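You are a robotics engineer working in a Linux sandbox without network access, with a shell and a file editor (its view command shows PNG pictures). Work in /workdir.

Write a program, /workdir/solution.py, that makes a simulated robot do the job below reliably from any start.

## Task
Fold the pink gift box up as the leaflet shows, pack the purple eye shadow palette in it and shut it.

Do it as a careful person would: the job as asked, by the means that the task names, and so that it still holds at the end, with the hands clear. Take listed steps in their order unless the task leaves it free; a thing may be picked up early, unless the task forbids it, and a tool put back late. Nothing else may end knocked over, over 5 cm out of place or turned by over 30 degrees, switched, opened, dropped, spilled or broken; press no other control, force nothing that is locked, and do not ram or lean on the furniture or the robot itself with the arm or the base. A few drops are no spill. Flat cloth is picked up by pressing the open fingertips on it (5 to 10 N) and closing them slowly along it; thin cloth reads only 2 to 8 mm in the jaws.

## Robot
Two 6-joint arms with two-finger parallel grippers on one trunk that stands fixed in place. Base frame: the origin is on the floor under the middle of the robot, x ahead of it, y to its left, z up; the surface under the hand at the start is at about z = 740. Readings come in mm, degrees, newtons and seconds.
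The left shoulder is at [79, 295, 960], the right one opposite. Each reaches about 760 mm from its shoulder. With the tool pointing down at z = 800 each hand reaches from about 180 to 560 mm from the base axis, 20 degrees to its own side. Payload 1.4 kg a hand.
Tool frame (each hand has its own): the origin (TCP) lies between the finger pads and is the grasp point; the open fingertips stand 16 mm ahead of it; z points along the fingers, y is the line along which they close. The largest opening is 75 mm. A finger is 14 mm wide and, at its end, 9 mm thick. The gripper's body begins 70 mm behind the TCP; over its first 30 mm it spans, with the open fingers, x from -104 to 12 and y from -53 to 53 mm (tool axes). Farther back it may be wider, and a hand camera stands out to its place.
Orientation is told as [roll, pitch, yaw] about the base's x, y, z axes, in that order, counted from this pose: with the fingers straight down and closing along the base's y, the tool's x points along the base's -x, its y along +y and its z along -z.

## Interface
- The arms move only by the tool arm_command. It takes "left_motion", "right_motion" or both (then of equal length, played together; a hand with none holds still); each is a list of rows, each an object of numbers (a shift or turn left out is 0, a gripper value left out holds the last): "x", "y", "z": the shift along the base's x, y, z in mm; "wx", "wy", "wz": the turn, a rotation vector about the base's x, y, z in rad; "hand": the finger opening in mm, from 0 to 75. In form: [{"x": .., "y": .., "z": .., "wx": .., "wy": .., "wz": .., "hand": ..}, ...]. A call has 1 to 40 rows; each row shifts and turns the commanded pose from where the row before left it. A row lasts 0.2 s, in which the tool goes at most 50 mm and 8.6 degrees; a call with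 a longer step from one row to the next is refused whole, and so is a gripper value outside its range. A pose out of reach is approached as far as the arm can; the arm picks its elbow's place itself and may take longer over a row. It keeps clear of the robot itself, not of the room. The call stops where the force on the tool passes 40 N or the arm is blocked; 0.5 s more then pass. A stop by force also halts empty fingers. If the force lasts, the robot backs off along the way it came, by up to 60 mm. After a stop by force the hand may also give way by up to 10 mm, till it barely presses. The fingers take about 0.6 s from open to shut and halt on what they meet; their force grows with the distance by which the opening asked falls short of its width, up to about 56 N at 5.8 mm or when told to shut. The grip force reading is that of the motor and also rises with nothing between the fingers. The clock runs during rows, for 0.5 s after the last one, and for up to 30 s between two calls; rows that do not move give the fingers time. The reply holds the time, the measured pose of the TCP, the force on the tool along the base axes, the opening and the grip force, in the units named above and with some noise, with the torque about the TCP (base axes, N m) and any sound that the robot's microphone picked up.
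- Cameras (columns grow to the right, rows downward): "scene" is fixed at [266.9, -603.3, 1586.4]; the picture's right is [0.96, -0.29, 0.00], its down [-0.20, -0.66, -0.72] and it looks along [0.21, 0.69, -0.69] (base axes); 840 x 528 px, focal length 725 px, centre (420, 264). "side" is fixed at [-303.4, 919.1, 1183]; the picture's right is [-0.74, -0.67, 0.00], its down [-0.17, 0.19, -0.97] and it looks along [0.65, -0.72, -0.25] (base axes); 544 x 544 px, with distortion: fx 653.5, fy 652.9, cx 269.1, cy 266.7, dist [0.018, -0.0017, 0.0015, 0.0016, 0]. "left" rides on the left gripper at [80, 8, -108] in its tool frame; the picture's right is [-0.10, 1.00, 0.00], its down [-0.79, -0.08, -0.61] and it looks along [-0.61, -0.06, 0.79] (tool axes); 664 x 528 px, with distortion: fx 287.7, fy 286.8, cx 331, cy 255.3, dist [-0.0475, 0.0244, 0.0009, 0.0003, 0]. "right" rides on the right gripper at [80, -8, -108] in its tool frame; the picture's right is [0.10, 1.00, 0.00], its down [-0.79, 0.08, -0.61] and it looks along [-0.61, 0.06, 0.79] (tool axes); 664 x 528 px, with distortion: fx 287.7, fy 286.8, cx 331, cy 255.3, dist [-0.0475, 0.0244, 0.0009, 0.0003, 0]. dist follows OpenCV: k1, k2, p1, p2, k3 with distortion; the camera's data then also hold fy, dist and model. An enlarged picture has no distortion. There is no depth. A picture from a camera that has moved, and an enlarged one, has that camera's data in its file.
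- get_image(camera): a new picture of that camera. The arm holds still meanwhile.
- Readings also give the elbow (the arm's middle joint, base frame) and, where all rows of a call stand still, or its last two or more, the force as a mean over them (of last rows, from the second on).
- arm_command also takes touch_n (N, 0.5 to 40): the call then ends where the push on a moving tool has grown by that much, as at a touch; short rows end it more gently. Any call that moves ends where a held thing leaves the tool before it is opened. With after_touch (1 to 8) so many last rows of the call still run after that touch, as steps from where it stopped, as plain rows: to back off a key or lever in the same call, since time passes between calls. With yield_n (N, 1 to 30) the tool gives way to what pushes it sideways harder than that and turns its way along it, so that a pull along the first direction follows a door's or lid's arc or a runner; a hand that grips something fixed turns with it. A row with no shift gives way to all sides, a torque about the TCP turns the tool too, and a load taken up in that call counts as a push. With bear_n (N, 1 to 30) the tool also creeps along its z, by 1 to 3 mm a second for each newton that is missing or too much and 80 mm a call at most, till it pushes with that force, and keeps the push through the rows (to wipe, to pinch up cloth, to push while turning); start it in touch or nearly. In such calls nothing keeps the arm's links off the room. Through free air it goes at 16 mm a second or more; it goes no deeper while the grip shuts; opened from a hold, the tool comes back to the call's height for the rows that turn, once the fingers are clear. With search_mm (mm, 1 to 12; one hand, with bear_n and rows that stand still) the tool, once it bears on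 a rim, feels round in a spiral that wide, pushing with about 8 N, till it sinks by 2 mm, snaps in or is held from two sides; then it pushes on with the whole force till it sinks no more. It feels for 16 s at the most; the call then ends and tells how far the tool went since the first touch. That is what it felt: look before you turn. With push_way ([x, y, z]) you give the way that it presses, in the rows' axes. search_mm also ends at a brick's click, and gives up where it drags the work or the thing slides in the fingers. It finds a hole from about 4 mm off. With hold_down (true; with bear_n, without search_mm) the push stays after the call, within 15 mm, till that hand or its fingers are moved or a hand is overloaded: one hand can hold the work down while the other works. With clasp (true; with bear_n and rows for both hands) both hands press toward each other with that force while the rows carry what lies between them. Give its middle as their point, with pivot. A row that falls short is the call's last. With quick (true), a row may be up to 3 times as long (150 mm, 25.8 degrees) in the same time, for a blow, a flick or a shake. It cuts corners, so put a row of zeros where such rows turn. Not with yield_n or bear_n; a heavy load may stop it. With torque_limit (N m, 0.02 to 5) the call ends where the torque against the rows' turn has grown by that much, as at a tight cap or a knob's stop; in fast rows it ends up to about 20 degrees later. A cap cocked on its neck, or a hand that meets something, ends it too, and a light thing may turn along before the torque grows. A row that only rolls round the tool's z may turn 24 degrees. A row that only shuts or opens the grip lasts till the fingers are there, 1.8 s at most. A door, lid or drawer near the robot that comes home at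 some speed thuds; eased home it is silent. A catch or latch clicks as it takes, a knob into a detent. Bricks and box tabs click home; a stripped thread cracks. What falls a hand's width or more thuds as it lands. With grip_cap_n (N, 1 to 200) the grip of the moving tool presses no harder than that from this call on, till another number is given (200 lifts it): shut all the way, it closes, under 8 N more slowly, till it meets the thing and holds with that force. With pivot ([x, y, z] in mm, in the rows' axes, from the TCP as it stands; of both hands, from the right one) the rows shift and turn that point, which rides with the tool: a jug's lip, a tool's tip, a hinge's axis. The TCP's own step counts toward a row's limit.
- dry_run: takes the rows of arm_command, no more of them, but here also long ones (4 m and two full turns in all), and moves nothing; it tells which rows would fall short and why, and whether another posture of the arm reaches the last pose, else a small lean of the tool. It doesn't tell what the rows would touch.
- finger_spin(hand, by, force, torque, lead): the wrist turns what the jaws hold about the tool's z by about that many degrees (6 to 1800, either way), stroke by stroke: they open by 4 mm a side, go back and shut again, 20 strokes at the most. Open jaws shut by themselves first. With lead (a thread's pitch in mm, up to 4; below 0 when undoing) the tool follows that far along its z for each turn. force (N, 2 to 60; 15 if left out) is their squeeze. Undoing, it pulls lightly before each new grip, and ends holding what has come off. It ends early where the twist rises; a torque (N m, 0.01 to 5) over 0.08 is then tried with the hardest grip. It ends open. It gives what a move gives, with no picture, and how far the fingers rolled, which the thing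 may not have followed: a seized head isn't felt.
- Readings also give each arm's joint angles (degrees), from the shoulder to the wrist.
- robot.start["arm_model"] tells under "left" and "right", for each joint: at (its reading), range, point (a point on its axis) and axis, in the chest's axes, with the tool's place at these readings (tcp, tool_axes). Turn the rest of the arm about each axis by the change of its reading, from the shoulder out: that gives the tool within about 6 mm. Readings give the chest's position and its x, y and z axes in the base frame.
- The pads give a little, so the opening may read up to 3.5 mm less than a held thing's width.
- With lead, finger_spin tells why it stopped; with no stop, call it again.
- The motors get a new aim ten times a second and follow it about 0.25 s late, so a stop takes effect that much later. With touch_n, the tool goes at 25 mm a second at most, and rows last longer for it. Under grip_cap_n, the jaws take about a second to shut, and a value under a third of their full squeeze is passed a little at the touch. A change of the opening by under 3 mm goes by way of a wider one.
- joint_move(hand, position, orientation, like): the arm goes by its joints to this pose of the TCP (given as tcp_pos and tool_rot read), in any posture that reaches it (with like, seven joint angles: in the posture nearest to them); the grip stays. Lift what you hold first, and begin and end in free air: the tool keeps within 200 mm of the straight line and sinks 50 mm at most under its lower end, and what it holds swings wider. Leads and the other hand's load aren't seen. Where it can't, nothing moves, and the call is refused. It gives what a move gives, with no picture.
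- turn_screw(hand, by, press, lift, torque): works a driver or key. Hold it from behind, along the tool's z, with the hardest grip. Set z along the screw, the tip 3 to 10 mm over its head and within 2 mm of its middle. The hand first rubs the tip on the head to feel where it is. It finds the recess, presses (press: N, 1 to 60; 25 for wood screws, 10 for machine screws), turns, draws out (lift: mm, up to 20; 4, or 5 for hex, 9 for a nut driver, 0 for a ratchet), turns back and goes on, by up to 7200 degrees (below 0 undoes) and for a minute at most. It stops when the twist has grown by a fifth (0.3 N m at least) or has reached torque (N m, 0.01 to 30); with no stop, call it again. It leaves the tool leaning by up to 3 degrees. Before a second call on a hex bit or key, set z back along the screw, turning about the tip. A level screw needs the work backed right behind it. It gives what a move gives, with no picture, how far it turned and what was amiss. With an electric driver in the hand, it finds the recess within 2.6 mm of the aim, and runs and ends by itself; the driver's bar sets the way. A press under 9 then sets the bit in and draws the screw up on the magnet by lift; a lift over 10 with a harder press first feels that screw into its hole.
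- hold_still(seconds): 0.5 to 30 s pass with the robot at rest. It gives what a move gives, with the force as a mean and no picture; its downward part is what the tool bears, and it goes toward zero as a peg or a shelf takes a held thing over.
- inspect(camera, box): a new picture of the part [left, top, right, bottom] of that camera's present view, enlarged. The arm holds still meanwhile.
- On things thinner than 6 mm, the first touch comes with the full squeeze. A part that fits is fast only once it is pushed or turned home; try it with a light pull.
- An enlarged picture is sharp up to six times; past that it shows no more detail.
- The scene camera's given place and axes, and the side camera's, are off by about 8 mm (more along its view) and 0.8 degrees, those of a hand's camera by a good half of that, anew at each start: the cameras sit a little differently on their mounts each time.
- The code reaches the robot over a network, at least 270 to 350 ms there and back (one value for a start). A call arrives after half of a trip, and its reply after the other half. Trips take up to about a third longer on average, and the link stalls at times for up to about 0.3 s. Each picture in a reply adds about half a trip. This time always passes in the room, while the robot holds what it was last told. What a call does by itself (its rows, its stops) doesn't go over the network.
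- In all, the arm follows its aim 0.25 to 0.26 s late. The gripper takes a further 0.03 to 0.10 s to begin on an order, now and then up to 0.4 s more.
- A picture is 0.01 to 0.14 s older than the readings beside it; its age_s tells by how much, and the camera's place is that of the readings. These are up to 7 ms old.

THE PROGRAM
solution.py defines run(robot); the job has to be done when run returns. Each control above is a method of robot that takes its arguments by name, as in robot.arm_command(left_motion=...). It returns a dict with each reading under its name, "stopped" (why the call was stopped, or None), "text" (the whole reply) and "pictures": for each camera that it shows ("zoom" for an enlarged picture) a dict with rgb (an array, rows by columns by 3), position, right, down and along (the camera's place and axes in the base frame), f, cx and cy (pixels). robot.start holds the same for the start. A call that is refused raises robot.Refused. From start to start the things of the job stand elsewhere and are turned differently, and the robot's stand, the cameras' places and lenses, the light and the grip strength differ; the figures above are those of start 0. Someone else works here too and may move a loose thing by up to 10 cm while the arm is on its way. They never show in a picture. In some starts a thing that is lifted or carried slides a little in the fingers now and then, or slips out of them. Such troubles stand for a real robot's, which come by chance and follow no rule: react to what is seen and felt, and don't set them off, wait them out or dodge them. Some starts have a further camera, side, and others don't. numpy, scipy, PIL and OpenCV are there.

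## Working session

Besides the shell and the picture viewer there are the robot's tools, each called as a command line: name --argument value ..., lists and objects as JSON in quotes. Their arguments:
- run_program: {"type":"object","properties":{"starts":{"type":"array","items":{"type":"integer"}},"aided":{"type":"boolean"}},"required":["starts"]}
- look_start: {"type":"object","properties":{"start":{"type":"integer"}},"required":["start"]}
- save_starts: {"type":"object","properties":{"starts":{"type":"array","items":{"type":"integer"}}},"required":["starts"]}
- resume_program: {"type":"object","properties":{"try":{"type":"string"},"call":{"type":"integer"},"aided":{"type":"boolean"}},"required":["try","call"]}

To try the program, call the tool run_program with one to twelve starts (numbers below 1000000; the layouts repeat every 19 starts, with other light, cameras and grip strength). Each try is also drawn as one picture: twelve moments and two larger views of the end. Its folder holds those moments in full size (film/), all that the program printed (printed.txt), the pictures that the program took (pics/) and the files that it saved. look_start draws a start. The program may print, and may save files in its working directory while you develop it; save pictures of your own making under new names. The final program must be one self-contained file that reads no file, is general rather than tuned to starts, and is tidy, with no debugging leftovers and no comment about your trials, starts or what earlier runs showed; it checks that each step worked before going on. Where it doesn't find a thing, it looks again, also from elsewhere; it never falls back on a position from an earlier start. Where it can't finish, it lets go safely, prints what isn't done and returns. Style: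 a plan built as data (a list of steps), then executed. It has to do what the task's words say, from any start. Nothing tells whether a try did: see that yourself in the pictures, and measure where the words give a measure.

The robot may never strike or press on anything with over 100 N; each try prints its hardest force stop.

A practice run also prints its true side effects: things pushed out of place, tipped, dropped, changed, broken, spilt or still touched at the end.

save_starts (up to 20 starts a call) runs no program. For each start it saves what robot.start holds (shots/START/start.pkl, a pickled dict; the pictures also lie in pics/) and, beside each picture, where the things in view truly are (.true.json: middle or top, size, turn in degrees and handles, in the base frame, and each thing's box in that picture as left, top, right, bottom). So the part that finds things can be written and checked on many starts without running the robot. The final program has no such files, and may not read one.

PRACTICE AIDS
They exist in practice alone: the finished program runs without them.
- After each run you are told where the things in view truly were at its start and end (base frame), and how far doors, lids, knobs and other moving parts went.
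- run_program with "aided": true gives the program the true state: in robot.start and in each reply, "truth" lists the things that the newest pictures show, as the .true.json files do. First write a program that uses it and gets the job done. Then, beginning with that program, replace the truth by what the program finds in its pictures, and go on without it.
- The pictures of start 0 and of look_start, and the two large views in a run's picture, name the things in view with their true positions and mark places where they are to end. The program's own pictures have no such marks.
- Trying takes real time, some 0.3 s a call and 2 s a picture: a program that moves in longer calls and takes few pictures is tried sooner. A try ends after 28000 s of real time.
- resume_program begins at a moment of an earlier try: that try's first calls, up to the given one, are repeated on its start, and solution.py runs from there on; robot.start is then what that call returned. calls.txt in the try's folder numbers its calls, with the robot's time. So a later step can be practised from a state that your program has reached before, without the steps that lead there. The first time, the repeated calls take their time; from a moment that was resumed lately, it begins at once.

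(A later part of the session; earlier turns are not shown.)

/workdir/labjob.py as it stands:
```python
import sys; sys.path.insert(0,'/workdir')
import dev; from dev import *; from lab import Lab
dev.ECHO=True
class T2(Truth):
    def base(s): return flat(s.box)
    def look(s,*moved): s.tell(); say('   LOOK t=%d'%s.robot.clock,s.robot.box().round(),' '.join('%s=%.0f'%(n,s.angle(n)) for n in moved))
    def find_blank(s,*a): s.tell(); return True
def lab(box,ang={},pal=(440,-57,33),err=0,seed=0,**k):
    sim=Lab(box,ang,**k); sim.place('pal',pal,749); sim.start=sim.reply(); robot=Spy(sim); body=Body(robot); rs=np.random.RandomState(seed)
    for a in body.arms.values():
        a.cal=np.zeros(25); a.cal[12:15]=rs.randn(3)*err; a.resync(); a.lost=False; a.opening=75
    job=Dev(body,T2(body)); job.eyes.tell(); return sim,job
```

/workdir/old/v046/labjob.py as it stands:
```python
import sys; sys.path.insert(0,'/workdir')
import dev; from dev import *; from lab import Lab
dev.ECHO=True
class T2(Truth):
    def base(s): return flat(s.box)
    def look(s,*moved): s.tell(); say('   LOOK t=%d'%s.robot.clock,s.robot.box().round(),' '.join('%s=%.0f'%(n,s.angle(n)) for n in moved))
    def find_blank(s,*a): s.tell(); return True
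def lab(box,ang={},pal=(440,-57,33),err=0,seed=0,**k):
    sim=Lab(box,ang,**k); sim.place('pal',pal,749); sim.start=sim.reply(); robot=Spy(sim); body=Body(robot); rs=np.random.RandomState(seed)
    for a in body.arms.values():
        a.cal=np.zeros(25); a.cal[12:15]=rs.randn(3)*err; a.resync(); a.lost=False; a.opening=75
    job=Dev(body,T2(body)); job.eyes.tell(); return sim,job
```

```bash
cd /workdir && cat core.py
```

```text
from collections import namedtuple
from contextlib import suppress
from itertools import product

import cv2
import numpy as np
from scipy.optimize import least_squares
from scipy.spatial.transform import Rotation

HANDS = ("left", "right")
TABLE = 740.0
CENTRE = np.array([350.0, 145.0])


def vec(*a):
    return np.array(a, float)


def first(items):
    return items[0]


def sind(deg):
    return np.sin(np.radians(deg))


def cosd(deg):
    return np.cos(np.radians(deg))


def wrap(deg):
    return (deg + 180) % 360 - 180


def ramp(value, low, high):
    return np.clip((value - low) / (high - low), 0, 1)


def shift(x=0.0, y=0.0, z=0.0):
    T = np.eye(4)
    T[:3, 3] = x, y, z
    return T


def _turn(i, j, deg):
    T = np.eye(4)
    c, s = np.cos(np.radians(deg)), np.sin(np.radians(deg))
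    T[i, i], T[i, j], T[j, i], T[j, j] = c, -s, s, c
    return T


def rx(deg):
    return _turn(1, 2, deg)


def ry(deg):
    return _turn(2, 0, deg)


def rz(deg):
    return _turn(0, 1, deg)


def twist(x):
    """Pose from a shift (mm) and a rotation vector (degrees)."""
    T = shift(*x[:3])
    T[:3, :3] = cv2.Rodrigues(np.radians(np.array(x[3:6], float)))[0]
    return T


def untwist(T):
    return np.r_[T[:3, 3], np.degrees(Rotation.from_matrix(T[:3, :3]).as_rotvec())]


def inv(T):
    I = np.eye(4)
    I[:3, :3] = T[:3, :3].T
    I[:3, 3] = -T[:3, :3].T @ T[:3, 3]
    return I


def apply(T, P):
    return np.asarray(P, float) @ T[:3, :3].T + T[:3, 3]


def gap(A, B):
    """Shift and turn, in the common outer frame, that lead from pose A to pose B."""
    return np.r_[B[:3, 3] - A[:3, 3], untwist(B @ inv(A))[3:]]


def blend(A, B, u):
    d = gap(A, B) * u
    T = twist(np.r_[0, 0, 0, d[3:]]) @ A
    T[:3, 3] = A[:3, 3] + d[:3]
    return T


def flat(p):
    """Pose on the table from (x, y, heading)."""
    return shift(p[0], p[1], TABLE) @ rz(p[2])


def heading(v):
    return np.degrees(np.arctan2(v[1], v[0]))


DOWN = ry(180)
TIP = shift(z=16)
PRESS = vec(0, 0, -1, 0, 0, 0)
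LINKS = (20.0, 264.0, 252.2, 74.0)
ELBOW_BEND = 13.76
WRIST_TO_TIP = shift(44, 0, 166.3) @ TIP
Q_LOW, Q_HIGH = vec(-148, -88, 18, -88, -88, -118), vec(148, 118, 175, 88, 88, 118)
HAND_BALLS = np.array([(-44, 0, -140, 72), (-26, 0, -70, 50)])
STAND = (170, 895)
STIFFNESS = np.radians(vec(80, 80, 80, 10, 10, 10))
STICTION = vec(0.1, 0.3, 0.2, 0.2, 0.15, 0.15)
CAL_MEAN = np.r_[np.zeros(18), 0.05, 0.05, 0.15, 0.5, 0.5, 0.5, 0]
CAL_SPREAD = np.r_[2, 2, 2, 4, 3, 4, 4, 4, 7, .5, .5, .5, 10, 10, 5, 1, 1, .5, .01, .08, .1, .2, .2, .01, 3]


class Arm:
    def __init__(self, hand, start):
        self.hand, self.sign = hand, (-1 if hand == "left" else 1)
        self.root = shift(60, -300 * self.sign, 960)
        self.cal = CAL_MEAN.copy()
        along, right = vec(-0.609, 0.06 * self.sign, 0.791), vec(0.0975 * self.sign, 0.995, 0)
        along /= np.linalg.norm(along)
        right -= along * (right @ along)
        right /= np.linalg.norm(right)
        self.mount = shift(80, -8 * self.sign, -124)
        self.mount[:3, :3] = np.array([right, np.cross(along, right), along]).T
        self.read(start)
        self.aim_q = self.q.copy()
        self.bias = np.zeros(6)
        self.drag = np.zeros(6)
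        self.goal, self.push = self.pose(), np.zeros(6)
        self.opening, self.lost = self.width, False

    def read(self, reply):
        h, j = self.hand, reply[self.hand + "_joint angles"]
        self.q = vec(self.sign * j[0], j[1], j[3], j[4], self.sign * (j[5] - 90), self.sign * j[6])
        r = reply[h + "_tool_rot"]
        q = self.solve(shift(*reply[h + "_tcp_pos"]) @ rz(r[2]) @ ry(r[1]) @ rx(r[0]) @ DOWN @ TIP)
        if q is not None and np.abs(q - self.q).max() < 0.5:
            self.q = (self.q + q) / 2
        self.width = reply[h + "_grip_width"]

    def resync(self):
        self.aim_q, self.drag = self.q.copy(), np.zeros(6)
        self.goal, self.push, self.opening, self.lost = self.pose(), np.zeros(6), -9, True

    def trim(self, share):
        """In free air the readings show what the motors aim at: corrects the reckoned aim by a share of its error."""
        self.aim_q = self.aim_q + share * (self.q + self.drag + self.bias - self.aim_q)

    def recalibrate(self, cal):
        q = self.plan(self.goal, self.push)[0]
        self.cal = cal
        self.goal = self.true_pose(q, self.levers(q)[1])

    def chain(self, q):
        steps = (rz(q[0]), shift(LINKS[0]) @ ry(q[1]), shift(z=LINKS[1]) @ ry(q[2] - ELBOW_BEND),
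                 shift(z=LINKS[2]) @ ry(q[3] + ELBOW_BEND), shift(z=LINKS[3]) @ rx(q[4]), rz(q[5]), WRIST_TO_TIP)
        frames = [self.root]
        for step in steps:
            frames.append(frames[-1] @ step)
        return np.array(frames[1:])

    def solve(self, T):
        w = (inv(self.root) @ T @ inv(WRIST_TO_TIP))[:3, 3]
        bearing = heading(w)
        M = (rz(-bearing) @ T)[:3, :3]
        pitch = np.arctan2(M[0, 2], M[2, 2]) % (2 * np.pi)
        r, z = np.hypot(w[0], w[1]) - LINKS[0] - LINKS[3] * np.sin(pitch), w[2] - LINKS[3] * np.cos(pitch)
        c = (r * r + z * z - LINKS[1] ** 2 - LINKS[2] ** 2) / (2 * LINKS[1] * LINKS[2])
        if abs(c) > 1:
            return None
        elbow = np.arccos(c)
        shoulder = np.arctan2(r, z) - np.arctan2(LINKS[2] * np.sin(elbow), LINKS[1] + LINKS[2] * c)
        q = np.degrees(vec(0, shoulder, elbow, pitch - shoulder - elbow, -np.arcsin(M[1, 2]), np.arctan2(M[1, 0], M[1, 1])))
        return q + vec(bearing, 0, ELBOW_BEND, -ELBOW_BEND, 0, 0)

    def levers(self, q):
        """Joint torques (N m) for each newton at the fingertips, and those of the arm's weight."""
        C = self.chain(q)
        P, axes = C[:, :3, 3], C[np.arange(6), :3, [2, 1, 1, 1, 0, 2]]
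        centres = np.array([(P[1] + P[2]) / 2, (P[2] + P[3]) / 2, (P[3] + P[4]) / 2, P[4], P[4] + 70 * axes[5]])
        weights = -9.81 * np.triu(np.ones((6, 6)))[:, 1:] * vec(1.2, 1.0, 0.45, 0.4, 0.6)
        arm = (weights[:, :, None] * (centres[None] - P[:6, None])).sum(1)
        return np.c_[np.cross(axes, P[6] - P[:6]), axes] / 1000, (axes[:, 0] * arm[:, 1] - axes[:, 1] * arm[:, 0]) / 1000

    def _slip(self, cal):
        return self.root @ twist(cal[12:18]) @ inv(self.root)

    def true_pose(self, q, torque, cal=None):
        cal = self.cal if cal is None else cal
        return self._slip(cal) @ self.chain(q + cal[:6] + cal[18:24] * torque)[6] @ shift(z=cal[24])

    def pose(self):
        return self.true_pose(self.q, self.strain())

    def strain(self):
        return self.levers(self.q)[1] - self.load()

    def load(self):
        """Joint torques with which the arm pushes on things."""
        lag = self.aim_q - self.bias - self.q
        return (lag - np.clip(lag, -STICTION, STICTION)) * STIFFNESS

    def camera(self, cal=None):
        cal = self.cal if cal is None else cal
        return shift(z=-cal[24]) @ self.mount @ twist(cal[6:12])

    def plan(self, T, push):
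        """Motor angles at which the fingertips truly are at T, and the aim that makes them push so."""
        q = self.solve(inv(self._slip(self.cal)) @ T @ shift(z=-self.cal[24]))
        if q is None:
            return None, None
        J, weight = self.levers(q)
        q = q - self.cal[:6] - self.cal[18:24] * (weight - J @ push)
        return q, q + J @ push / STIFFNESS

    def margin(self, T, push=np.zeros(6)):
        q = self.plan(T, push)[1]
        if q is None:
            return -99
        x, _, z = apply(T, HAND_BALLS[:, :3]).T
        room = np.hypot(np.maximum(x - STAND[0], 0), np.maximum(z - STAND[1], 0)) - HAND_BALLS[:, 3]
        x, _, z = apply(T, self.mount[:3, 3])
        return min((q - Q_LOW).min(), (Q_HIGH - q).min(), room.min() + 4, max(x - 160, z - 960))

    def row(self, before, after):
        d = gap(self.chain(before)[6] @ inv(TIP), self.chain(after)[6] @ inv(TIP))
        return dict(zip(("x", "y", "z", "wx", "wy", "wz"), map(float, np.r_[d[:3], np.radians(d[3:])])))


class Trouble(Exception):
    pass


class Way:
    """A way point of the fingertips."""
    def __init__(self, T, push=(0, 0, 0), opening=None, speed=60, at=None, moment=(0, 0, 0), time=0):
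        lever = np.zeros(3) if at is None else at - T[:3, 3]
        self.push = np.array(push, float) if len(push) == 6 else np.r_[push, np.cross(lever, push) + moment]
        self.T, self.opening, self.speed, self.time = T, opening, speed, time


class Body:
    def __init__(self, robot):
        self.robot = robot
        self.arms = {h: Arm(h, robot.start) for h in HANDS}
        self.reply = robot.start
        self.clicks = 0

    def take(self, reply):
        self.reply = reply
        self.clicks += str(reply.get("heard")).count("click")
        for arm in self.arms.values():
            arm.read(reply)

    def _track(self, arm, ways):
        out, T, push, opening = [], arm.goal, arm.push, None
        for way in ways:
            d = gap(T, way.T)
            n = int(np.ceil(max(1, np.linalg.norm(d[:3]) / (0.2 * way.speed), np.linalg.norm(d[3:]) / min(7, 0.07 * way.speed),
                                np.linalg.norm((way.push - push)[:3]) / 2.5, way.time / 0.2) - 1e-6))
            for u in np.arange(1, n + 1) / n:
                width = way.opening if opening is None or way.opening is None else opening + u * (way.opening - opening)
                out.append((blend(T, way.T, u), push + u * (way.push - push), width))
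            T, push, opening = way.T, way.push, way.opening
        return out

    def _rows(self, arm, track):
        rows, states = [], []
        last_q, aim, drag, opening = arm.plan(arm.goal, arm.push)[0], arm.aim_q, arm.drag, arm.opening
        for T, push, width in track:
            q, want = arm.plan(T, push)
            if q is None or (want < Q_LOW - 2).any() or (want > Q_HIGH - 1).any():
                raise Trouble("the %s arm cannot reach %s" % (arm.hand, T[:3, 3].round()))
            drag = np.clip(drag + (q - last_q), -STICTION, STICTION)
            want = want + drag + arm.bias
            row = arm.row(aim, want)
            if width is not None and (abs(width - opening) >= 3 or (width in (0, 75) and width != opening)):
                row["hand"] = opening = float(np.clip(width, 0, 75))
            rows.append(row)
            states.append((T, push, opening, want, drag))
            last_q, aim = q, want
        return rows, states

    def move(self, cap=None, **ways):
        options = {} if cap is None else {"grip_cap_n": cap}
        tracks = {h: self._track(self.arms[h], w) for h, w in ways.items()}
        n = max(map(len, tracks.values()))
        plans = {h: self._rows(self.arms[h], t + t[-1:] * (n - len(t))) for h, t in tracks.items()}
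        for i in range(0, n, 40):
            self.take(self.robot.arm_command(**{h + "_motion": rows[i:i + 40] for h, (rows, _) in plans.items()}, **options))
            for h, (_, states) in plans.items():
                arm = self.arms[h]
                arm.goal, arm.push, arm.opening, arm.aim_q, arm.drag = states[min(i + 40, n) - 1]
            if self.reply["stopped"] or "short" in self.reply["text"]:
                for h in HANDS if self.reply["stopped"] else plans:
                    self.arms[h].resync()
                return False
        return True

    def allows(self, hand, ways):
        """Whether the arm can pass these way points without meeting the robot itself."""
        arm = self.arms[hand]
        aims = [arm.aim_q] + [arm.plan(way.T, way.push)[1] for way in ways]
        if any(q is None for q in aims):
            return False
        return "short" not in self.robot.dry_run(**{hand + "_motion": list(map(arm.row, aims, aims[1:]))[:40]})["text"]

    def wait(self, seconds):
        self.take(self.robot.hold_still(seconds=seconds))

    def free(self, cap=None, **ways):
        """A move that ends in free air, where an arm that was stopped finds its aim again."""
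        done = self.move(cap, **ways)
        for h in ways:
            arm = self.arms[h]
            if done and arm.lost:
                arm.trim(1)
                arm.goal, arm.lost = arm.pose(), False
        return done

    def settle(self, hand, within=1.0, tries=3):
        """In free air: bring the fingertips to their goal in spite of the joints' friction."""
        arm = self.arms[hand]
        for _ in range(tries):
            if np.linalg.norm(gap(arm.pose(), arm.goal)[:3]) < within:
                break
            miss = arm.plan(arm.goal, arm.push)[0] - arm.q
            keep, arm.bias = arm.bias, arm.bias + miss
            self.move(**{hand: [Way(arm.goal, arm.push)]})
            arm.bias = keep
```

```bash
cd /workdir && ls runs | tail -30; grep -h -i "left " runs/05[78]_*/say.txt runs/060_*/say.txt | grep -i "^ *[0-9.]* *left" | head -50; cat dev.py
```

```text
058_start181
058_start182
059_start196
059_start200
059_start201
059_start202
059_start203
059_start204
059_start205
059_start206
059_start207
059_start208
059_start209
059_start210
060_start211
060_start212
060_start213
060_start214
061_start215
061_start216
061_start217
061_start218
061_start219
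061_start220
061_start221
061_start222
061_start223
061_start224
061_start225
061_start231
   LEFT 103 [539. -83. 100.] true [536. -81. -80.] 749.0
   LEFT 102 [ 408. -172.   -1.] true [ 403. -170.  178.] 749.0
   LEFT 93 [ 327. -181.    0.] true [ 322. -180.   -1.] 749.0
   LEFT 479 [371.  48.  -3.] true [366.  49.  -3.] 752.0
   LEFT 506 [369.  56.   0.] true [364.  55.   0.] 752.0
   LEFT 103 [529. -82.  60.] true [524. -86.  59.] 749.0
   LEFT 666 [375.  42.   0.] true [368.  42.   0.] 752.0
   LEFT 90 [519. -90.  80.] true [ 518.  -91. -100.] 749.0
   LEFT 540 [323.  16.  -2.] true [322.  15. 178.] 752.0
   LEFT 90 [530. -80. 100.] true [530. -78. 100.] 749.0
   LEFT 109 [530. -81.  60.] true [528. -83.  60.] 749.0
   LEFT 507 [364.  43.  -0.] true [358.  43.  -1.] 752.0
   LEFT 104 [560. -92. 141.] true [558. -91. 141.] 749.0
   LEFT 505 [379.  40.  -4.] true [375.  40.  -4.] 752.0
   LEFT 103 [ 413. -172.    0.] true [ 412. -170.  180.] 749.0
   LEFT 509 [378.  43. 174.] true [374.  44. 174.] 752.0
   LEFT 95 [ 334. -182.   -0.] true [ 332. -180.   -0.] 749.0
   LEFT 503 [380.  47.  -4.] true [376.  49.  -4.] 752.0
   LEFT 469 [381.  52.  -3.] true [377.  51.  -4.] 752.0
   LEFT 108 [ 333. -181.    0.] true [ 334. -181. -179.] 749.0
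   LEFT 516 [363.  49.  -0.] true [360.  49. 180.] 752.0
   LEFT 102 [552. -35.  60.] true [ 548.  -42. -121.] 749.0
   LEFT 525 [392.  44.  -2.] true [380.  43. 177.] 752.0
   LEFT 118 [531. -79.  98.] true [527. -86. -80.] 749.0
   LEFT 510 [381.  46.  -5.] true [375.  45.  -6.] 752.0
   LEFT 98 [531. -81.  60.] true [526. -85.  60.] 749.0
   LEFT 518 [374.  47.  -5.] true [371.  46.  -5.] 752.0
   LEFT 110 [ 571. -163.  120.] true [ 567. -160.  -59.] 749.0
   LEFT 535 [377.  42.  -4.] true [373.  41. 176.] 752.0
   LEFT 492 [380.  51.  -4.] true [372.  51. 177.] 752.0
   LEFT 103 [ 414. -172.    1.] true [ 409. -172. -179.] 749.0
   LEFT 573 [375.  48.  -4.] true [373.  50. 176.] 752.0
   LEFT 457 [387.  49.  -4.] true [385.  51.  -3.] 752.0
   LEFT 130 [ 332. -181.    0.] true [ 330. -181.  179.] 749.0
   LEFT 494 [380.  52. 176.] true [376.  51. 175.] 752.0
from job import *
import pickle,time
np.set_printoptions(suppress=True,precision=1,linewidth=170)
SHORT={'pink gift box':'box','purple eye shadow palette':'pal','left side':'sideL','right side':'sideR','left front ear':'fearL','right front ear':'fearR','left back ear':'bearL','right back ear':'bearR','front wall':'front','wall top':'top','inner wall':'inner','back wall':'back','lid':'lid','lid flap':'flap','left lid wing':'wingL','right lid wing':'wingR','folded lilac t-shirt':'shirt'}
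def _force(self):
    J = self.levers(self.q)[0][:, :3]; w = 1 / (STICTION * STIFFNESS + 0.03)
    return np.linalg.lstsq(J * w[:, None], (self.aim_q - self.bias - self.q) * STIFFNESS * w, rcond=None)[0]
Arm.force=_force
class Spy:
    """wraps the robot and keeps the newest truth"""
    def __init__(s,robot): s._r=robot; s.start=robot.start; s.Refused=robot.Refused; s.T={}; s.clock=0; s.calls=0; s.states={}; s.log={}; s.job=None; s.looks=[]; s.pics=[]; s.note(robot.start)
    def note(s,r):
        s.clock=r.get('clock',s.clock)
        for t in r.get('truth',[])[::-1]:
            n=SHORT.get(t['name']) or SHORT.get(t['name'].replace('pink gift box ',''))
            if n: s.T[n]=dict(t,at=s.clock)
    def __getattr__(s,n):
        def f(**k):
            r=getattr(s._r,n)(**k); s.note(r); s.calls+=1; s.log[s.calls]=(n,{a:b for a,b in r.items() if a not in('pictures','truth')},{m:t['now'] for m,t in s.T.items() if 'now' in t and t['at']==s.clock})
            extra=[l[:130] for l in r['text'].split('\n') if l and not l.startswith(('left_','right_','chest','clock')) and 'joints allow' not in l and 'stops so far' not in l and 'held thing' not in l] if n=='arm_command' else 0
            if extra: say('   NOTE',s.calls,extra)
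            return r
        return f
    def snap(s):
        j=s.job; s.states[s.calls]=pickle.dumps(({h:j.arms[h].__dict__ for h in HANDS},{k:v for k,v in j.eyes.__dict__.items() if k not in('body','robot','arms','views')},s.T,{k:v for k,v in j.__dict__.items() if k not in('body','eyes','arms')},j.body.clicks))
    def box(s,n='box'): b=s.T[n]; return vec(*b['centre'][:2],b['yaw'])
    def ang(s,*ns): return ' '.join('%s=%s%s'%(n,s.T[n]['now'] if n in s.T else None,'' if n in s.T and s.T[n]['at']==s.clock else '?') for n in ns)
LINES=[]
def say(*a): LINES.append(' '.join(map(str,a))); (ECHO and print(*a))
ECHO=False
def unflat(T): return vec(T[0,3],T[1,3],heading(T[:2,0]))
def pack(v): return (cv2.imencode('.jpg',v.rgb,[1,94,cv2.IMWRITE_JPEG_SAMPLING_FACTOR,cv2.IMWRITE_JPEG_SAMPLING_FACTOR_444])[1],v.f,v.c,v.pose)
class Watch(Eyes):
    """the real eyes, with a record of what they saw"""
    W=np.eye(4)
    def calibrate(s,*a):
        r=super().calibrate(*a)
        if 'box' in s.robot.T: s.W=flat(s.box)@inv(flat(s.robot.box()))
        return r
    def true(s,n='box'): return unflat(s.W@flat(s.robot.box(n))) if n in s.robot.T else np.full(3,np.nan)
    def record(s,kind,views,**k):
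        r=s.robot; r.looks.append(dict(kind=kind,call=r.calls,views=[pack(v) for v in views],box=s.true(),palette=s.true('pal'),angles={n:r.T[n]['now'] for n in HINGES if n in r.T},before=(s.box,dict(s.angles)),moved=set(s.moved),**k))
    def view(s,camera):
        v=super().view(camera)
        if not s.__dict__.get('surveying'): s.record(camera,[v])
        return v
    def show(s,tag,views,fit):
        s.record('fit',views,fit=fit); r=s.robot; q,place,angles=fit; t={n:r.T[n]['now'] for n in HINGES if n in r.T}
        d=place-s.true(); d[2]=wrap(d[2])
        bad=['%s %.0f/%.0f'%(n,angles[n],t.get(n,np.nan)) for n in HINGES if n in s.moved or abs(angles[n]-t.get(n,angles[n]))>6]
        say('   FIT',r.calls,'t=%d'%r.clock,'q %.2f'%q,place.round(),'err',d.round(1),', '.join(bad))
class Dev(Job):
    aborts=(); offset=0; drops=()
    def travel(s,hand,T,opening=None,height=None):
        if height and s.drops and s.eyes.angles['back']>10:
            d,s.drops=s.drops[0],s.drops[1:]; B=s.eyes.base()
            super().travel(hand,B@shift(d[0],d[1])@rz(d[2])@inv(B)@T,opening,height)
            s.go(hand,Way(s.arms[hand].goal,opening=66,time=.6),cap=200); s.go(hand,Way(shift(z=30)@s.arms[hand].goal)); s.go(hand,Way(s.arms[hand].goal,opening=0,time=.8))
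            r=s.body.robot; say('DROP',d,'->',unflat(inv(flat(r.box()))@flat(r.box('pal'))).round(),r.T['pal']['centre'][2]); raise Trouble('drop')
        super().travel(hand,T,opening,height)
    def lid_pusher(s,hand,opening):
        push=super().lid_pusher(hand,opening); d=shift(*s.hinge('back')[:3,0]*s.offset*(opening>0))
        def f(*a,**k): w=push(*a,**k); w.T=d@w.T; return w
        return f
    def measure_arms(s):
        s.eyes.surveying=True
        try: super().measure_arms()
        finally: s.eyes.surveying=False
    def look(s,palette=False):
        super().look(palette); e=s.eyes
        if not s.measured: say('   BLANK',e.box.round(),'err',(e.box-e.true()).round())
        if palette: say('   PAL',e.palette.round(),'true',e.true('pal').round(),s.body.robot.T.get('pal',{}).get('centre',[0]*3)[2])
    def show(s,tag,hand=None,H=None,*names):
        r=s.body.robot
        if tag=='LOOK': return r.snap()
        if tag=='left':
            seen=TableView(s.eyes.view('right'),s.eyes.angles['back']>30).find_palette(s.eyes.box); return say('   LEFT',r.calls,None if seen is None else seen.round(),'true',s.eyes.true('pal').round(),r.T['pal']['centre'][2])
        if isinstance(hand,str) and hand=='lid':
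            B=s.eyes.W@flat(r.box()); H1=B@shift(0,56.6,FACE)@rz(90); tilt=lambda h:heading(-(H1[:3,:3].T@s.arms[h].pose()[:3,2])[::-2])
            say('  ',r.calls,tag,*['%s %s t%.0f F%s'%(h[0],(inv(H1)@s.arms[h].pose())[:3,3].round(),tilt(h),(H[:3,:3].T@s.arms[h].force()).round()) for h in HANDS],r.ang('back','lid','flap'),'slid',unflat(inv(H)@H1)[[0,2]].round(),'z',r.T['box']['centre'][2],'pal',unflat(inv(flat(r.box()))@flat(r.box('pal')))[:2].round())
            if s.aborts and s.aborts[0]==tag: s.aborts=s.aborts[1:]; s.offset=0; raise Trouble('practice abort')
            return
        if not(isinstance(hand,str) and hand in HANDS): return say(r.calls,tag,hand,*([H,*names] if H is not None else []))
        a=s.arms[hand]; T=inv(H)@a.pose()
        say('  ',r.calls,tag,T[:3,3].round(),'tilt %.0f'%np.degrees(np.arcsin(T[0,2])),'F',(H[:3,:3].T@a.force()).round(),'w %.1f g %.0f'%(a.width,s.body.reply[hand+'_grasp_force']),r.ang(*names+(('top','front') if 'inner' in names else ())).replace('fear','f').replace('side','s'))
def session(f,eyes_class=None):
    def run(robot):
        robot=Spy(robot); body=Body(robot); eyes=(eyes_class or Watch)(body); robot.job=job=Dev(body,eyes)
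        if robot.start['clock']>0:
            name,call=open('/workdir/resume.txt').read().split(); robot.calls=int(call)
            robot.states={k:v for k,v in pickle.load(open('/workdir/runs/%s/states.pkl'%name,'rb')).items() if k<=robot.calls}
            a,e,T,j,body.clicks=pickle.loads(robot.states[robot.calls]); eyes.__dict__.update(e); job.__dict__.update(j); robot.T={**T,**robot.T}
            robot.start=dict(robot.start,pictures=pickle.load(open('/workdir/runs/%s/lens.pkl'%name,'rb')))
            for h in HANDS:
                arm=body.arms[h]; q=arm.q.copy(); arm.__dict__.update(a[h])
                if np.abs(q-arm.q).max()>.5: say('replay differs',h,q-arm.q); arm.read(robot.start); arm.resync()
        pickle.dump({h:{k:v for k,v in p.items() if k!='rgb'} for h,p in robot.start['pictures'].items()},open('lens.pkl','wb'))
        try: f(job)
        except Trouble as e: print('TROUBLE',e)
        except Exception:
            import traceback; print(traceback.format_exc()[-900:])
        finally:
            for n,x in(('states',robot.states),('log',robot.log),('looks',robot.looks)): pickle.dump(x,open(n+'.pkl','wb'))
            open('say.txt','w').write('\n'.join(LINES)+'\n')
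    return run
```

```bash
cd /workdir && grep -n "roll the front" -A40 runs/057_start168/say.txt | cut -c1-200 | head -90; cat /tmp/rs2.py
```

```text
84:318 step roll the front wall over the ears and click it home
85-   325 curl [-9.  0. 41.] tilt -52 F [-5. -0. -1.] w 40.1 g 1 inner=18.9 fL=95.6 fR=98.0 sL=78.2 sR=76.7 top=53.7 front=84.8
86-   326 curl [-15.   1.  39.] tilt -17 F [  0.  -1. -12.] w 33.7 g 1 inner=33.6 fL=97.1 fR=105.1 sL=84.8 sR=85.7 top=63.7 front=90.9
87-   329 curl [-5. -1.  2.] tilt 1 F [0. 0. 0.] w 30.3 g 2 inner=106.9 fL=89.4 fR=89.4 sL=86.4 sR=86.4 top=41.3 front=88.1
88-   330 clinch [-7. -1.  2.] tilt -0 F [0. 0. 2.] w 20.6 g 1 inner=110.5 top=53.1 front=89.1
89-   331 clinch [-4. -2.  2.] tilt -0 F [0. 0. 3.] w 11.4 g 2 inner=118.0 top=58.1 front=90.3
90-   332 clinch [-3. -2.  2.] tilt 0 F [0. 0. 3.] w 12.8 g 2 inner=114.2 top=60.0 front=89.9
91-   333 clinch [-3. -2.  2.] tilt 0 F [0. 0. 3.] w 8.4 g 40 inner=117.9 top=61.7 front=90.5
92-   334 clinch [-3. -2.  2.] tilt -0 F [0. 0. 3.] w 9.1 g 17 inner=116.1 top=63.6 front=90.4
93-   335 clinch [-3. -2.  2.] tilt -0 F [0. 0. 3.] w 8.2 g 40 inner=115.8 top=64.0 front=90.3
94-   336 clinch [-3. -2.  2.] tilt -0 F [0. 0. 3.] w 8.5 g 16 inner=115.9 top=63.8 front=90.3
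95-   337 clinch [-5. -2.  4.] tilt -0 F [0. 0. 3.] w 12.9 g 1 inner=112.3 top=61.6 front=89.8
96-   FIT 343 t=973 q 0.99 [373.  46.  -4.] err [-1.8  1.5 -0.3] front 49/51, top 56/35, inner 46/68
97:343 step roll the front wall over the ears and click it home
98-   348 curl [-9. -1. 40.] tilt -51 F [-4. -0.  1.] w 40.1 g 1 inner=67.4 fL=88.1 fR=88.1 sL=79.7 sR=79.6 top=34.1 front=83.8
99-   349 curl [-15.  -1.  31.] tilt -20 F [-4.  0. -2.] w 33.4 g 3 inner=84.2 fL=93.2 fR=93.2 sL=81.7 sR=81.7 top=31.7 front=90.6
100-   352 curl [-35.   3.  34.] tilt -20 F [0. 0. 0.] w 31.1 g 7 inner=87.1 fL=88.1 fR=88.1 sL=87.2 sR=87.2 top=35.7 front=77.0
101-   353 harder [-39.   3.  30.] tilt -16 F [0. 0. 0.] w 29.8 g 1 inner=90.5 fL=88.8 fR=88.8 sL=89.3 sR=89.3 top=40.1 front=79.3
102-   354 harder [-16.   2.   1.] tilt -0 F [  2.  -1. -14.] w 30.0 g 1 inner=103.3 fL=89.4 fR=89.4 sL=88.6 sR=88.6 top=54.5 front=87.8
103-   355 clinch [-16.   1.   2.] tilt -1 F [0. 0. 0.] w 20.3 g 2 inner=107.5 top=55.7 front=88.9
104-   356 clinch [-1. -1.  3.] tilt 1 F [-0.  0.  2.] w 13.0 g 1 inner=114.3 top=59.9 front=89.9
105-   357 clinch [ 2. -0.  3.] tilt 1 F [-0.  0.  2.] w 12.1 g 1 inner=114.5 top=60.3 front=90.0
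106-   358 clinch [ 3. -0.  3.] tilt 1 F [-0. -0.  2.] w 8.3 g 37 inner=117.7 top=61.9 front=90.5
107-   359 clinch [2. 1. 4.] tilt 1 F [-0. -0.  1.] w 8.8 g 14 inner=116.7 top=63.0 front=90.4
108-   360 clinch [2. 1. 5.] tilt 1 F [-1. -0.  1.] w 8.4 g 36 inner=116.7 top=62.9 front=90.4
109-   361 clinch [2. 1. 5.] tilt 1 F [-1. -0.  1.] w 8.7 g 15 inner=116.2 top=63.4 front=90.4
110-   362 clinch [1. 1. 5.] tilt 1 F [-1. -0.  1.] w 12.7 g 1 inner=112.6 top=61.8 front=89.8
111-   FIT 368 t=1043 q 0.98 [372.  37.  -4.] err [-2.2  2.  -0.4] front 49/52, top 56/35, inner 47/68
112:368 step roll the front wall over the ears and click it home
113-   374 curl [-10.  -2.  40.] tilt -52 F [-3. -0.  0.] w 40.2 g 2 inner=67.3 fL=89.2 fR=89.2 sL=79.7 sR=79.6 top=33.7 front=86.6
114-375 TROUBLE a move was stopped
115-   FIT 383 t=1087 q 0.98 [374.  52.  -4.] err [-0.8  0.6 -0.2] front 49/52, top 55/33, inner 44/68
116:383 step roll the front wall over the ears and click it home
117-   389 curl [-10.  -1.  40.] tilt -52 F [-4. -0. -0.] w 40.2 g 2 inner=66.8 fL=88.4 fR=88.4 sL=79.3 sR=79.3 top=33.2 front=85.4
118-   390 curl [-16.  -1.  35.] tilt -21 F [-4.  0. -5.] w 33.9 g 2 inner=76.9 fL=94.1 fR=94.1 sL=80.4 sR=80.4 top=29.0 front=91.1
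119-   393 curl [-28.   7.  18.] tilt -4 F [ 2. -1. -8.] w 29.7 g 2 inner=101.7 fL=89.3 fR=89.3 sL=84.5 sR=84.5 top=41.2 front=88.4
120-   394 clinch [-19.   5.  14.] tilt -2 F [0. 0. 0.] w 20.3 g 2 inner=108.7 top=51.8 front=89.0
121-   395 clinch [-8.  3. 10.] tilt -1 F [ 0. -0. -2.] w 11.9 g 4 inner=114.8 top=59.7 front=89.9
122-   396 clinch [-4.  2.  7.] tilt -0 F [ 0. -0. -0.] w 12.8 g 2 inner=112.3 top=61.6 front=89.8
123-   397 clinch [-4.  1.  7.] tilt -0 F [ 0. -0. -0.] w 8.0 g 40 inner=116.3 top=63.4 front=90.4
124-   398 clinch [-3.  1.  7.] tilt 0 F [ 0. -0. -0.] w 9.1 g 4 inner=116.1 top=63.5 front=90.4
125-   399 clinch [-3.  1.  7.] tilt 0 F [ 0. -0. -0.] w 8.3 g 41 inner=116.1 top=63.6 front=90.4
126-   400 clinch [-3.  1.  6.] tilt -0 F [ 0. -0. -0.] w 9.0 g 4 inner=115.9 top=63.7 front=90.3
127-   401 clinch [-4.  0.  6.] tilt 0 F [-0. -0.  0.] w 13.5 g 1 inner=112.0 top=61.7 front=89.7
128-   FIT 407 t=1155 q 0.99 [373.  38.  -3.] err [-1.8  1.8 -0.1] front 49/52, top 56/35, inner 47/68
129:407 step roll the front wall over the ears and click it home
130-   413 curl [-10.  -2.  39.] tilt -51 F [-3.  0.  1.] w 39.7 g 1 inner=67.7 fL=89.4 fR=89.5 sL=80.0 sR=79.8 top=33.9 front=86.8
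131-   414 curl [-16.  -3.  34.] tilt -21 F [-4.  0. -3.] w 34.2 g 2 inner=77.6 fL=94.1 fR=94.1 sL=80.8 sR=80.8 top=30.2 front=91.1
132-   417 curl [-15.   2.   1.] tilt -0 F [ 1. -0. -3.] w 30.3 g 0 inner=99.8 fL=89.3 fR=89.3 sL=86.0 sR=86.0 top=49.9 front=88.1
133-   418 clinch [-14.   0.   1.] tilt -1 F [0. 0. 0.] w 23.2 g 1 inner=106.5 top=52.1 front=88.8
134-   419 clinch [-2. -1.  6.] tilt 1 F [-0.  0.  0.] w 16.1 g 2 inner=113.3 top=56.0 front=89.6
135-   420 clinch [-1. -1.  5.] tilt 1 F [-0.  0.  1.] w 8.8 g 20 inner=117.5 top=62.1 front=90.5
136-   421 clinch [-1. -0.  5.] tilt 1 F [-0.  0.  1.] w 8.1 g 41 inner=117.2 top=62.4 front=90.4
137-   422 clinch [-1. -1.  5.] tilt 1 F [-0.  0.  1.] w 8.7 g 16 inner=116.6 top=63.1 front=90.4
138-   423 clinch [-1.  0.  6.] tilt 1 F [-0.  0. -0.] w 8.3 g 39 inner=116.5 top=63.2 front=90.4
139-   424 clinch [-1.  0.  6.] tilt 1 F [-0.  0.  0.] w 9.1 g 10 inner=116.3 top=63.4 front=90.4
140-   425 clinch [-3.  0.  8.] tilt 1 F [-0.  0. -1.] w 13.1 g 2 inner=112.3 top=61.5 front=89.8
141-   FIT 431 t=1218 q 0.98 [377.  23.  -2.] err [-1.8  1.9 -0.3] front 49/52, top 56/35, inner 47/68
142-431 move [376.  50.  -5.]
143-   FIT 445 t=1250 q 0.98 [382.  49.  -3.] err [-2.4  1.3 -0.8] top 56/35, inner 46/68
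144:445 step roll the front wall over the ears and click it home
145-   452 curl [-10.  -2.  40.] tilt -51 F [-3.  0.  0.] w 40.4 g 1 inner=66.7 fL=89.6 fR=89.6 sL=79.3 sR=79.3 top=32.7 front=86.8
146-   453 curl [-16.  -3.  36.] tilt -21 F [-4.  0. -4.] w 34.2 g 2 inner=75.4 fL=94.2 fR=94.2 sL=80.2 sR=80.2 top=28.8 front=91.1
147-   456 curl [-11.  -1.   1.] tilt 0 F [ 1. -0. -2.] w 29.6 g 12 inner=120.1 fL=89.5 fR=89.5 sL=85.2 sR=85.2 top=22.8 front=89.6
148-   457 clinch [-10.  -0.   2.] tilt 0 F [0. 0. 0.] w 20.6 g 2 inner=115.9 top=45.9 front=89.6
149-   458 clinch [-4.  1.  3.] tilt 0 F [0. 0. 1.] w 13.3 g 2 inner=117.4 top=55.6 front=90.1
150-   459 clinch [-2. -0.  4.] tilt 0 F [0. 0. 2.] w 8.8 g 11 inner=118.3 top=61.1 front=90.5
151-   460 clinch [-1.  1.  4.] tilt 0 F [-0. -0.  1.] w 8.1 g 36 inner=117.1 top=62.5 front=90.4
152-   461 clinch [-1.  1.  4.] tilt 0 F [-0. -0.  1.] w 8.7 g 16 inner=116.2 top=63.5 front=90.4
153-   462 clinch [-1.  1.  5.] tilt 0 F [-0. -0.  1.] w 8.0 g 40 inner=115.9 top=63.8 front=90.3
154-   463 clinch [-2.  2.  6.] tilt 0 F [ 0. -0.  1.] w 8.9 g 16 inner=115.4 top=64.4 front=90.3
155-   464 clinch [-4.  3.  8.] tilt 0 F [-0. -0.  0.] w 12.6 g 1 inner=111.7 top=62.4 front=89.7
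156-   FIT 470 t=1313 q 0.99 [386.  40.  -3.] err [-1.   1.4 -0.7] front 49/52, top 56/35, inner 53/68
157:470 step roll the front wall over the ears and click it home
158-   475 curl [-9. -1. 40.] tilt -51 F [-4. -0.  0.] w 40.3 g 2 inner=67.7 fL=88.7 fR=88.7 sL=79.9 sR=79.8 top=34.3 front=86.1
159-   476 curl [-15.  -1.  34.] tilt -21 F [-4. -0. -4.] w 34.5 g 2 inner=76.7 fL=94.2 fR=94.2 sL=80.7 sR=80.7 top=30.3 front=91.1
160-   479 curl [-15.   1.   1.] tilt -1 F [ 1. -0. -3.] w 30.7 g 1 inner=97.7 fL=89.3 fR=89.3 sL=86.1 sR=86.1 top=50.2 front=87.8
161-   480 clinch [-9. -0.  5.] tilt -0 F [0. 0. 1.] w 17.7 g 2 inner=112.7 top=53.9 front=89.5
162-   481 clinch [-9. -1.  5.] tilt -0 F [0. 0. 0.] w 13.0 g 1 inner=116.8 top=57.2 front=90.1
163-   482 clinch [-2.  1.  6.] tilt 0 F [-0.  0. -0.] w 8.8 g 18 inner=117.2 top=62.4 front=90.4
164-   483 clinch [-2.  1.  8.] tilt 0 F [-0.  0. -1.] w 8.5 g 38 inner=115.8 top=64.0 front=90.3
165-   484 clinch [-2.  1.  7.] tilt 0 F [-0. -0. -0.] w 9.0 g 9 inner=115.6 top=64.1 front=90.3
166-   485 clinch [-1.  1.  5.] tilt 0 F [-0. -0.  1.] w 8.4 g 38 inner=115.5 top=64.3 front=90.3
167-   486 clinch [-3.  2.  7.] tilt -0 F [-0. -0. -0.] w 8.5 g 14 inner=115.7 top=64.0 front=90.3
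168-   487 clinch [-5.  2.  9.] tilt -0 F [-0. -0. -1.] w 12.9 g 2 inner=111.7 top=62.1 front=89.7
169-   FIT 493 t=1376 q 0.98 [386.  31.  -3.] err [-2.3  1.8 -0.4] front 49/52, top 56/35, inner 53/68
170-493 move [376.  50.  -5.]
171-   FIT 507 t=1407 q 0.99 [375.  50.  -4.] err [-3.1  1.2 -0.6] top 56/35, inner 52/68, fearL 86/80
172:507 step roll the front wall over the ears and click it home
173-   511 curl [-9. -1. 41.] tilt -52 F [-4. -0. -0.] w 39.8 g 1 inner=66.4 fL=88.5 fR=88.5 sL=79.4 sR=79.1 top=32.5 front=85.5
import glob,re
for f in sorted(glob.glob('/workdir/runs/05[7-8]*/say.txt')+glob.glob('/workdir/runs/060*/say.txt')):
    L=open(f).read().split('\n')
    try: i=next(k for k,l in enumerate(L) if 'step roll' in l)
    except StopIteration: continue
    out=[]
    for l in L[i+1:i+6]:
        m=re.search(r'(curl|harder) \[(.*?)\] tilt (\S+) F \[(.*?)\] w (\S+).*fL=(\S+) fR=(\S+) sL=(\S+) sR=(\S+) top=(\S+) front=(\S+)',l)
        if m: out.append('p(%s) t%s F(%s) w%.0f e%.0f,%.0f s%.0f,%.0f'%(','.join(x.strip('.') for x in m[2].split()),m[3],','.join(x.strip('.') for x in m[4].split()),float(m[5]),*[float(m[k].strip('?')) for k in (6,7,8,9)]))
    print(f[23:26],' | '.join(out[:3]))
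```

```bash
cd /workdir && for d in runs/058_start17[1-6] runs/060_start21[134]; do echo $d; grep "roll the front" -A12 $d/say.txt | cut -c1-170 | grep -E "curl|harder|clinch" | head -6; done; cat /tmp/l2.py; wc -l lab.py labjob.py
```

```text
runs/058_start171
   345 curl [-10.  -0.  41.] tilt -52 F [-4. -0. -0.] w 40.3 g 1 inner=18.8 fL=97.6 fR=98.4 sL=77.4 sR=76.9 top=53.2 front=85.5
   346 curl [-12.   1.  32.] tilt -16 F [ 1. -0. -9.] w 33.7 g 1 inner=38.9 fL=93.1 fR=97.8 sL=87.0 sR=88.9 top=74.7 front=88.9
   349 curl [ 1. -5.  2.] tilt 2 F [-0.  0. -7.] w 30.8 g 7 inner=55.4 fL=91.8 fR=91.8 sL=89.9 sR=89.9 top=94.2 front=90.7
   350 clinch [-6. -4.  5.] tilt 0 F [0. 0. 0.] w 20.8 g 3 inner=80.1 top=83.8 front=88.4
   351 clinch [-4. -2.  4.] tilt 0 F [0. 0. 0.] w 13.0 g 3 inner=103.3 top=71.1 front=89.3
   352 clinch [-2. -1.  5.] tilt 0 F [0. 0. 1.] w 9.5 g 5 inner=109.1 top=71.0 front=89.9
runs/058_start172
   346 curl [-9.  0. 43.] tilt -52 F [-5. -0. -0.] w 40.4 g 2 inner=18.3 fL=94.4 fR=96.6 sL=77.8 sR=76.3 top=52.4 front=84.3
   347 curl [-9.  1. 24.] tilt -14 F [ 1. -0. -6.] w 33.8 g 1 inner=42.6 fL=89.4 fR=89.4 sL=89.0 sR=88.8 top=90.9 front=87.2
   350 curl [-2. -3.  2.] tilt 2 F [-0.  0. -7.] w 30.7 g 5 inner=52.9 fL=89.9 fR=89.7 sL=90.0 sR=90.0 top=96.4 front=90.2
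   351 clinch [-6. -2.  5.] tilt 0 F [-0.  0.  0.] w 20.8 g 5 inner=79.5 top=84.5 front=88.6
   352 clinch [-6. -1.  5.] tilt 0 F [0. 0. 0.] w 16.6 g 2 inner=105.3 top=71.1 front=89.5
   353 clinch [-5. -1.  6.] tilt -0 F [0. 0. 1.] w 9.6 g 3 inner=105.4 top=74.3 front=89.7
runs/058_start173
   322 curl [-11.   1.  43.] tilt -52 F [-4. -0. -0.] w 40.4 g 1 inner=12.2 fL=97.8 fR=100.8 sL=78.4 sR=76.1 top=52.5 front=87.7
   323 curl [-17.   2.  43.] tilt -17 F [ -1.   1. -14.] w 33.0 g 2 inner=24.5 fL=104.9 fR=110.1 sL=84.1 sR=83.7 top=63.6 front=91.5
   326 curl [ 0. -3.  1.] tilt 2 F [-1.  0. -7.] w 31.0 g 6 inner=52.0 fL=89.8 fR=89.8 sL=90.1 sR=90.1 top=97.0 front=90.4
   327 clinch [-4. -1.  5.] tilt 1 F [0. 0. 0.] w 23.7 g 2 inner=81.5 top=78.8 front=88.1
   328 clinch [-5. -2.  3.] tilt 0 F [0. 0. 1.] w 12.4 g 0 inner=105.2 top=70.9 front=89.4
   329 clinch [-2. -1.  4.] tilt 0 F [0. 0. 0.] w 10.0 g 3 inner=109.0 top=70.4 front=89.9
runs/058_start174
   317 curl [-10.  -1.  43.] tilt -52 F [-5.  0. -1.] w 40.2 g 1 inner=19.0 fL=92.4 fR=98.1 sL=78.9 sR=75.1 top=52.2 front=84.1
   318 curl [-16.   1.  40.] tilt -17 F [  1.  -0. -12.] w 33.6 g 2 inner=31.5 fL=97.6 fR=108.8 sL=84.5 sR=85.3 top=63.1 front=91.0
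   321 curl [-2. -1.  2.] tilt 2 F [-0. -1. -8.] w 30.6 g 5 inner=52.4 fL=89.7 fR=89.7 sL=90.0 sR=90.0 top=96.8 front=90.1
   322 clinch [-7.  1.  5.] tilt -0 F [0. 0. 0.] w 20.8 g 3 inner=80.2 top=84.0 front=88.4
   323 clinch [-7.  0.  4.] tilt -0 F [0. 0. 0.] w 15.8 g 0 inner=104.8 top=71.0 front=89.4
   324 clinch [-5.  1.  6.] tilt -0 F [0. 0. 0.] w 9.5 g 10 inner=108.4 top=69.6 front=89.7
runs/058_start175
   295 curl [-10.  -0.  41.] tilt -52 F [-5. -0. -1.] w 40.0 g 2 inner=13.0 fL=97.8 fR=100.4 sL=78.5 sR=76.8 top=56.2 front=86.3
   296 curl [-14.   1.  38.] tilt -16 F [  0.  -0. -11.] w 33.5 g 1 inner=26.3 fL=97.5 fR=105.4 sL=86.1 sR=87.0 top=70.7 front=90.9
   299 curl [-4. -0.  1.] tilt 1 F [ 0. -0. -7.] w 30.7 g 6 inner=52.4 fL=89.5 fR=89.5 sL=90.1 sR=90.1 top=97.1 front=89.2
   300 clinch [-6.  2.  5.] tilt -0 F [0. 0. 0.] w 20.5 g 0 inner=105.9 top=70.8 front=89.5
   301 clinch [-6.  1.  5.] tilt -0 F [-0. -0. -1.] w 13.0 g 0 inner=105.6 top=71.0 front=89.5
   302 clinch [-4.  1.  5.] tilt 0 F [ 0.  0. -0.] w 9.5 g 4 inner=107.9 top=72.3 front=89.9
runs/058_start176
   324 curl [-10.  -1.  43.] tilt -52 F [-4.  0. -0.] w 40.3 g 1 inner=17.6 fL=99.1 fR=102.2 sL=78.3 sR=76.3 top=50.2 front=88.6
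   325 curl [-14.   0.  38.] tilt -16 F [  0.  -0. -11.] w 33.5 g 1 inner=32.9 fL=96.9 fR=105.0 sL=85.5 sR=86.9 top=66.8 front=90.9
   328 curl [-3. -2.  2.] tilt 2 F [-0. -0. -7.] w 29.9 g 0 inner=64.3 fL=89.4 fR=89.4 sL=88.9 sR=88.9 top=88.9 front=88.0
   329 clinch [-6. -0.  2.] tilt 0 F [0. 0. 0.] w 23.1 g 2 inner=83.9 top=78.8 front=88.2
   330 clinch [-7. -1.  3.] tilt 0 F [0. 0. 0.] w 13.2 g 0 inner=105.1 top=70.8 front=89.4
   331 clinch [-3. -1.  4.] tilt 0 F [0. 0. 0.] w 9.7 g 3 inner=107.5 top=72.3 front=89.8
runs/060_start211
   325 curl [-9. -0. 43.] tilt -52 F [-5. -0. -1.] w 40.4 g 2 inner=16.7 fL=93.2 fR=96.8 sL=78.5 sR=76.1 top=53.9 front=83.8
   326 curl [-16.   2.  39.] tilt -17 F [ -0.   1. -12.] w 33.9 g 1 inner=29.0 fL=95.5 fR=104.0 sL=85.8 sR=87.0 top=70.3 front=89.6
   329 curl [-5. -2.  4.] tilt 0 F [-0. -0. -9.] w 32.0 g 16 inner=48.3 fL=89.5 fR=89.5 sL=90.0 sR=90.0 top=97.3 front=88.4
   330 clinch [-6.  1.  5.] tilt -0 F [0. 0. 0.] w 20.7 g 2 inner=90.5 top=74.2 front=88.4
   331 clinch [-4. -0.  4.] tilt 0 F [ 0. -0.  1.] w 12.7 g 0 inner=105.9 top=70.9 front=89.6
   332 clinch [-3.  2.  7.] tilt 0 F [-0.  0. -0.] w 9.2 g 6 inner=109.6 top=70.5 front=89.9
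runs/060_start213
   302 curl [-10.  -0.  42.] tilt -52 F [-5.  0. -1.] w 40.3 g 1 inner=20.3 fL=93.7 fR=96.9 sL=78.3 sR=76.3 top=51.5 front=84.4
   303 curl [-15.   1.  36.] tilt -16 F [  1.  -0. -10.] w 33.5 g 1 inner=37.5 fL=96.2 fR=102.5 sL=85.7 sR=87.3 top=66.8 front=90.7
   306 curl [-1. -3.  1.] tilt 2 F [-0. -0. -7.] w 30.6 g 5 inner=53.5 fL=91.6 fR=91.5 sL=90.2 sR=90.2 top=96.2 front=90.6
   307 clinch [-8. -1.  6.] tilt -0 F [0. 0. 0.] w 20.7 g 3 inner=81.2 top=82.6 front=88.3
   308 clinch [-6. -0.  7.] tilt 0 F [0. 0. 0.] w 16.1 g 0 inner=105.9 top=70.8 front=89.5
   309 clinch [-5.  1.  7.] tilt -0 F [ 0.  0. -1.] w 9.2 g 5 inner=108.7 top=71.4 front=89.9
runs/060_start214
   355 curl [-10.  -0.  42.] tilt -52 F [-5. -0. -1.] w 40.2 g 2 inner=16.1 fL=95.9 fR=99.5 sL=78.7 sR=76.6 top=56.9 front=84.6
   356 curl [-15.   1.  40.] tilt -16 F [  0.  -0. -12.] w 33.7 g 1 inner=28.8 fL=102.2 fR=109.3 sL=85.3 sR=85.7 top=65.4 front=91.1
   359 curl [-3. -2.  1.] tilt 1 F [ 0. -1. -7.] w 30.8 g 7 inner=52.3 fL=89.6 fR=89.6 sL=90.0 sR=90.0 top=96.9 front=89.4
   360 clinch [-7. -2.  4.] tilt 0 F [0. 0. 0.] w 20.7 g 3 inner=79.1 top=84.7 front=88.4
   361 clinch [-6. -1.  5.] tilt -0 F [0. 0. 0.] w 13.2 g 4 inner=102.6 top=71.4 front=89.3
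   362 clinch [-2. -1.  4.] tilt 0 F [0. 0. 2.] w 9.5 g 5 inner=107.1 top=72.5 front=89.8
import sys; sys.path.insert(0,'/workdir')
import dev; from dev import *; from lab import Lab
dev.ECHO=True
class T2(Watch):
    def tell(s):
        s.robot.hold_still(seconds=.5); r=s.robot; s.box=r.box()+s.noise(); s.angles={n:r.T[n]['now'] for n in HINGES}; s.palette=r.box('pal')
    noise=staticmethod(lambda:0)
    def find_box(s):
        s.tell(); say('   LOOK t=%d'%s.robot.clock,s.robot.box().round(),'tilt %.0f'%s.robot.T['box']['tilt'],' '.join('%s=%.0f'%(n,s.angles[n]) for n in ('front','top','inner','back','lid','wingR','wingL','flap'))); return True
    def find_palette(s): return True
TRAY=dict(sideL=89.4,sideR=89.4,fearL=89.5,fearR=89.5,bearL=89.4,bearR=89.4,front=89.5,top=90,inner=90)
def lab(box,ang={},pal=(440,-157,33),err=0,seed=0,**k):
    sim=Lab(box,{**TRAY,**ang},**k); sim.place('pal',pal,749); sim.start=sim.reply(); robot=Spy(sim); body=Body(robot); rs=np.random.RandomState(seed)
    for a in body.arms.values():
        a.cal=np.zeros(25); a.cal[12:15]=rs.randn(3)*err; a.resync(); a.lost=False; a.opening=75
    job=Dev(body,T2(body)); robot.job=job; robot.snap=lambda:0; job.measured=True; job.eyes.tell(); job.rest(); return sim,job
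if __name__=='__main__':
    sim,job=lab(FOR_LID); execute(job,PLAN[14:18])
  141 lab.py
   12 labjob.py
  153 total
```

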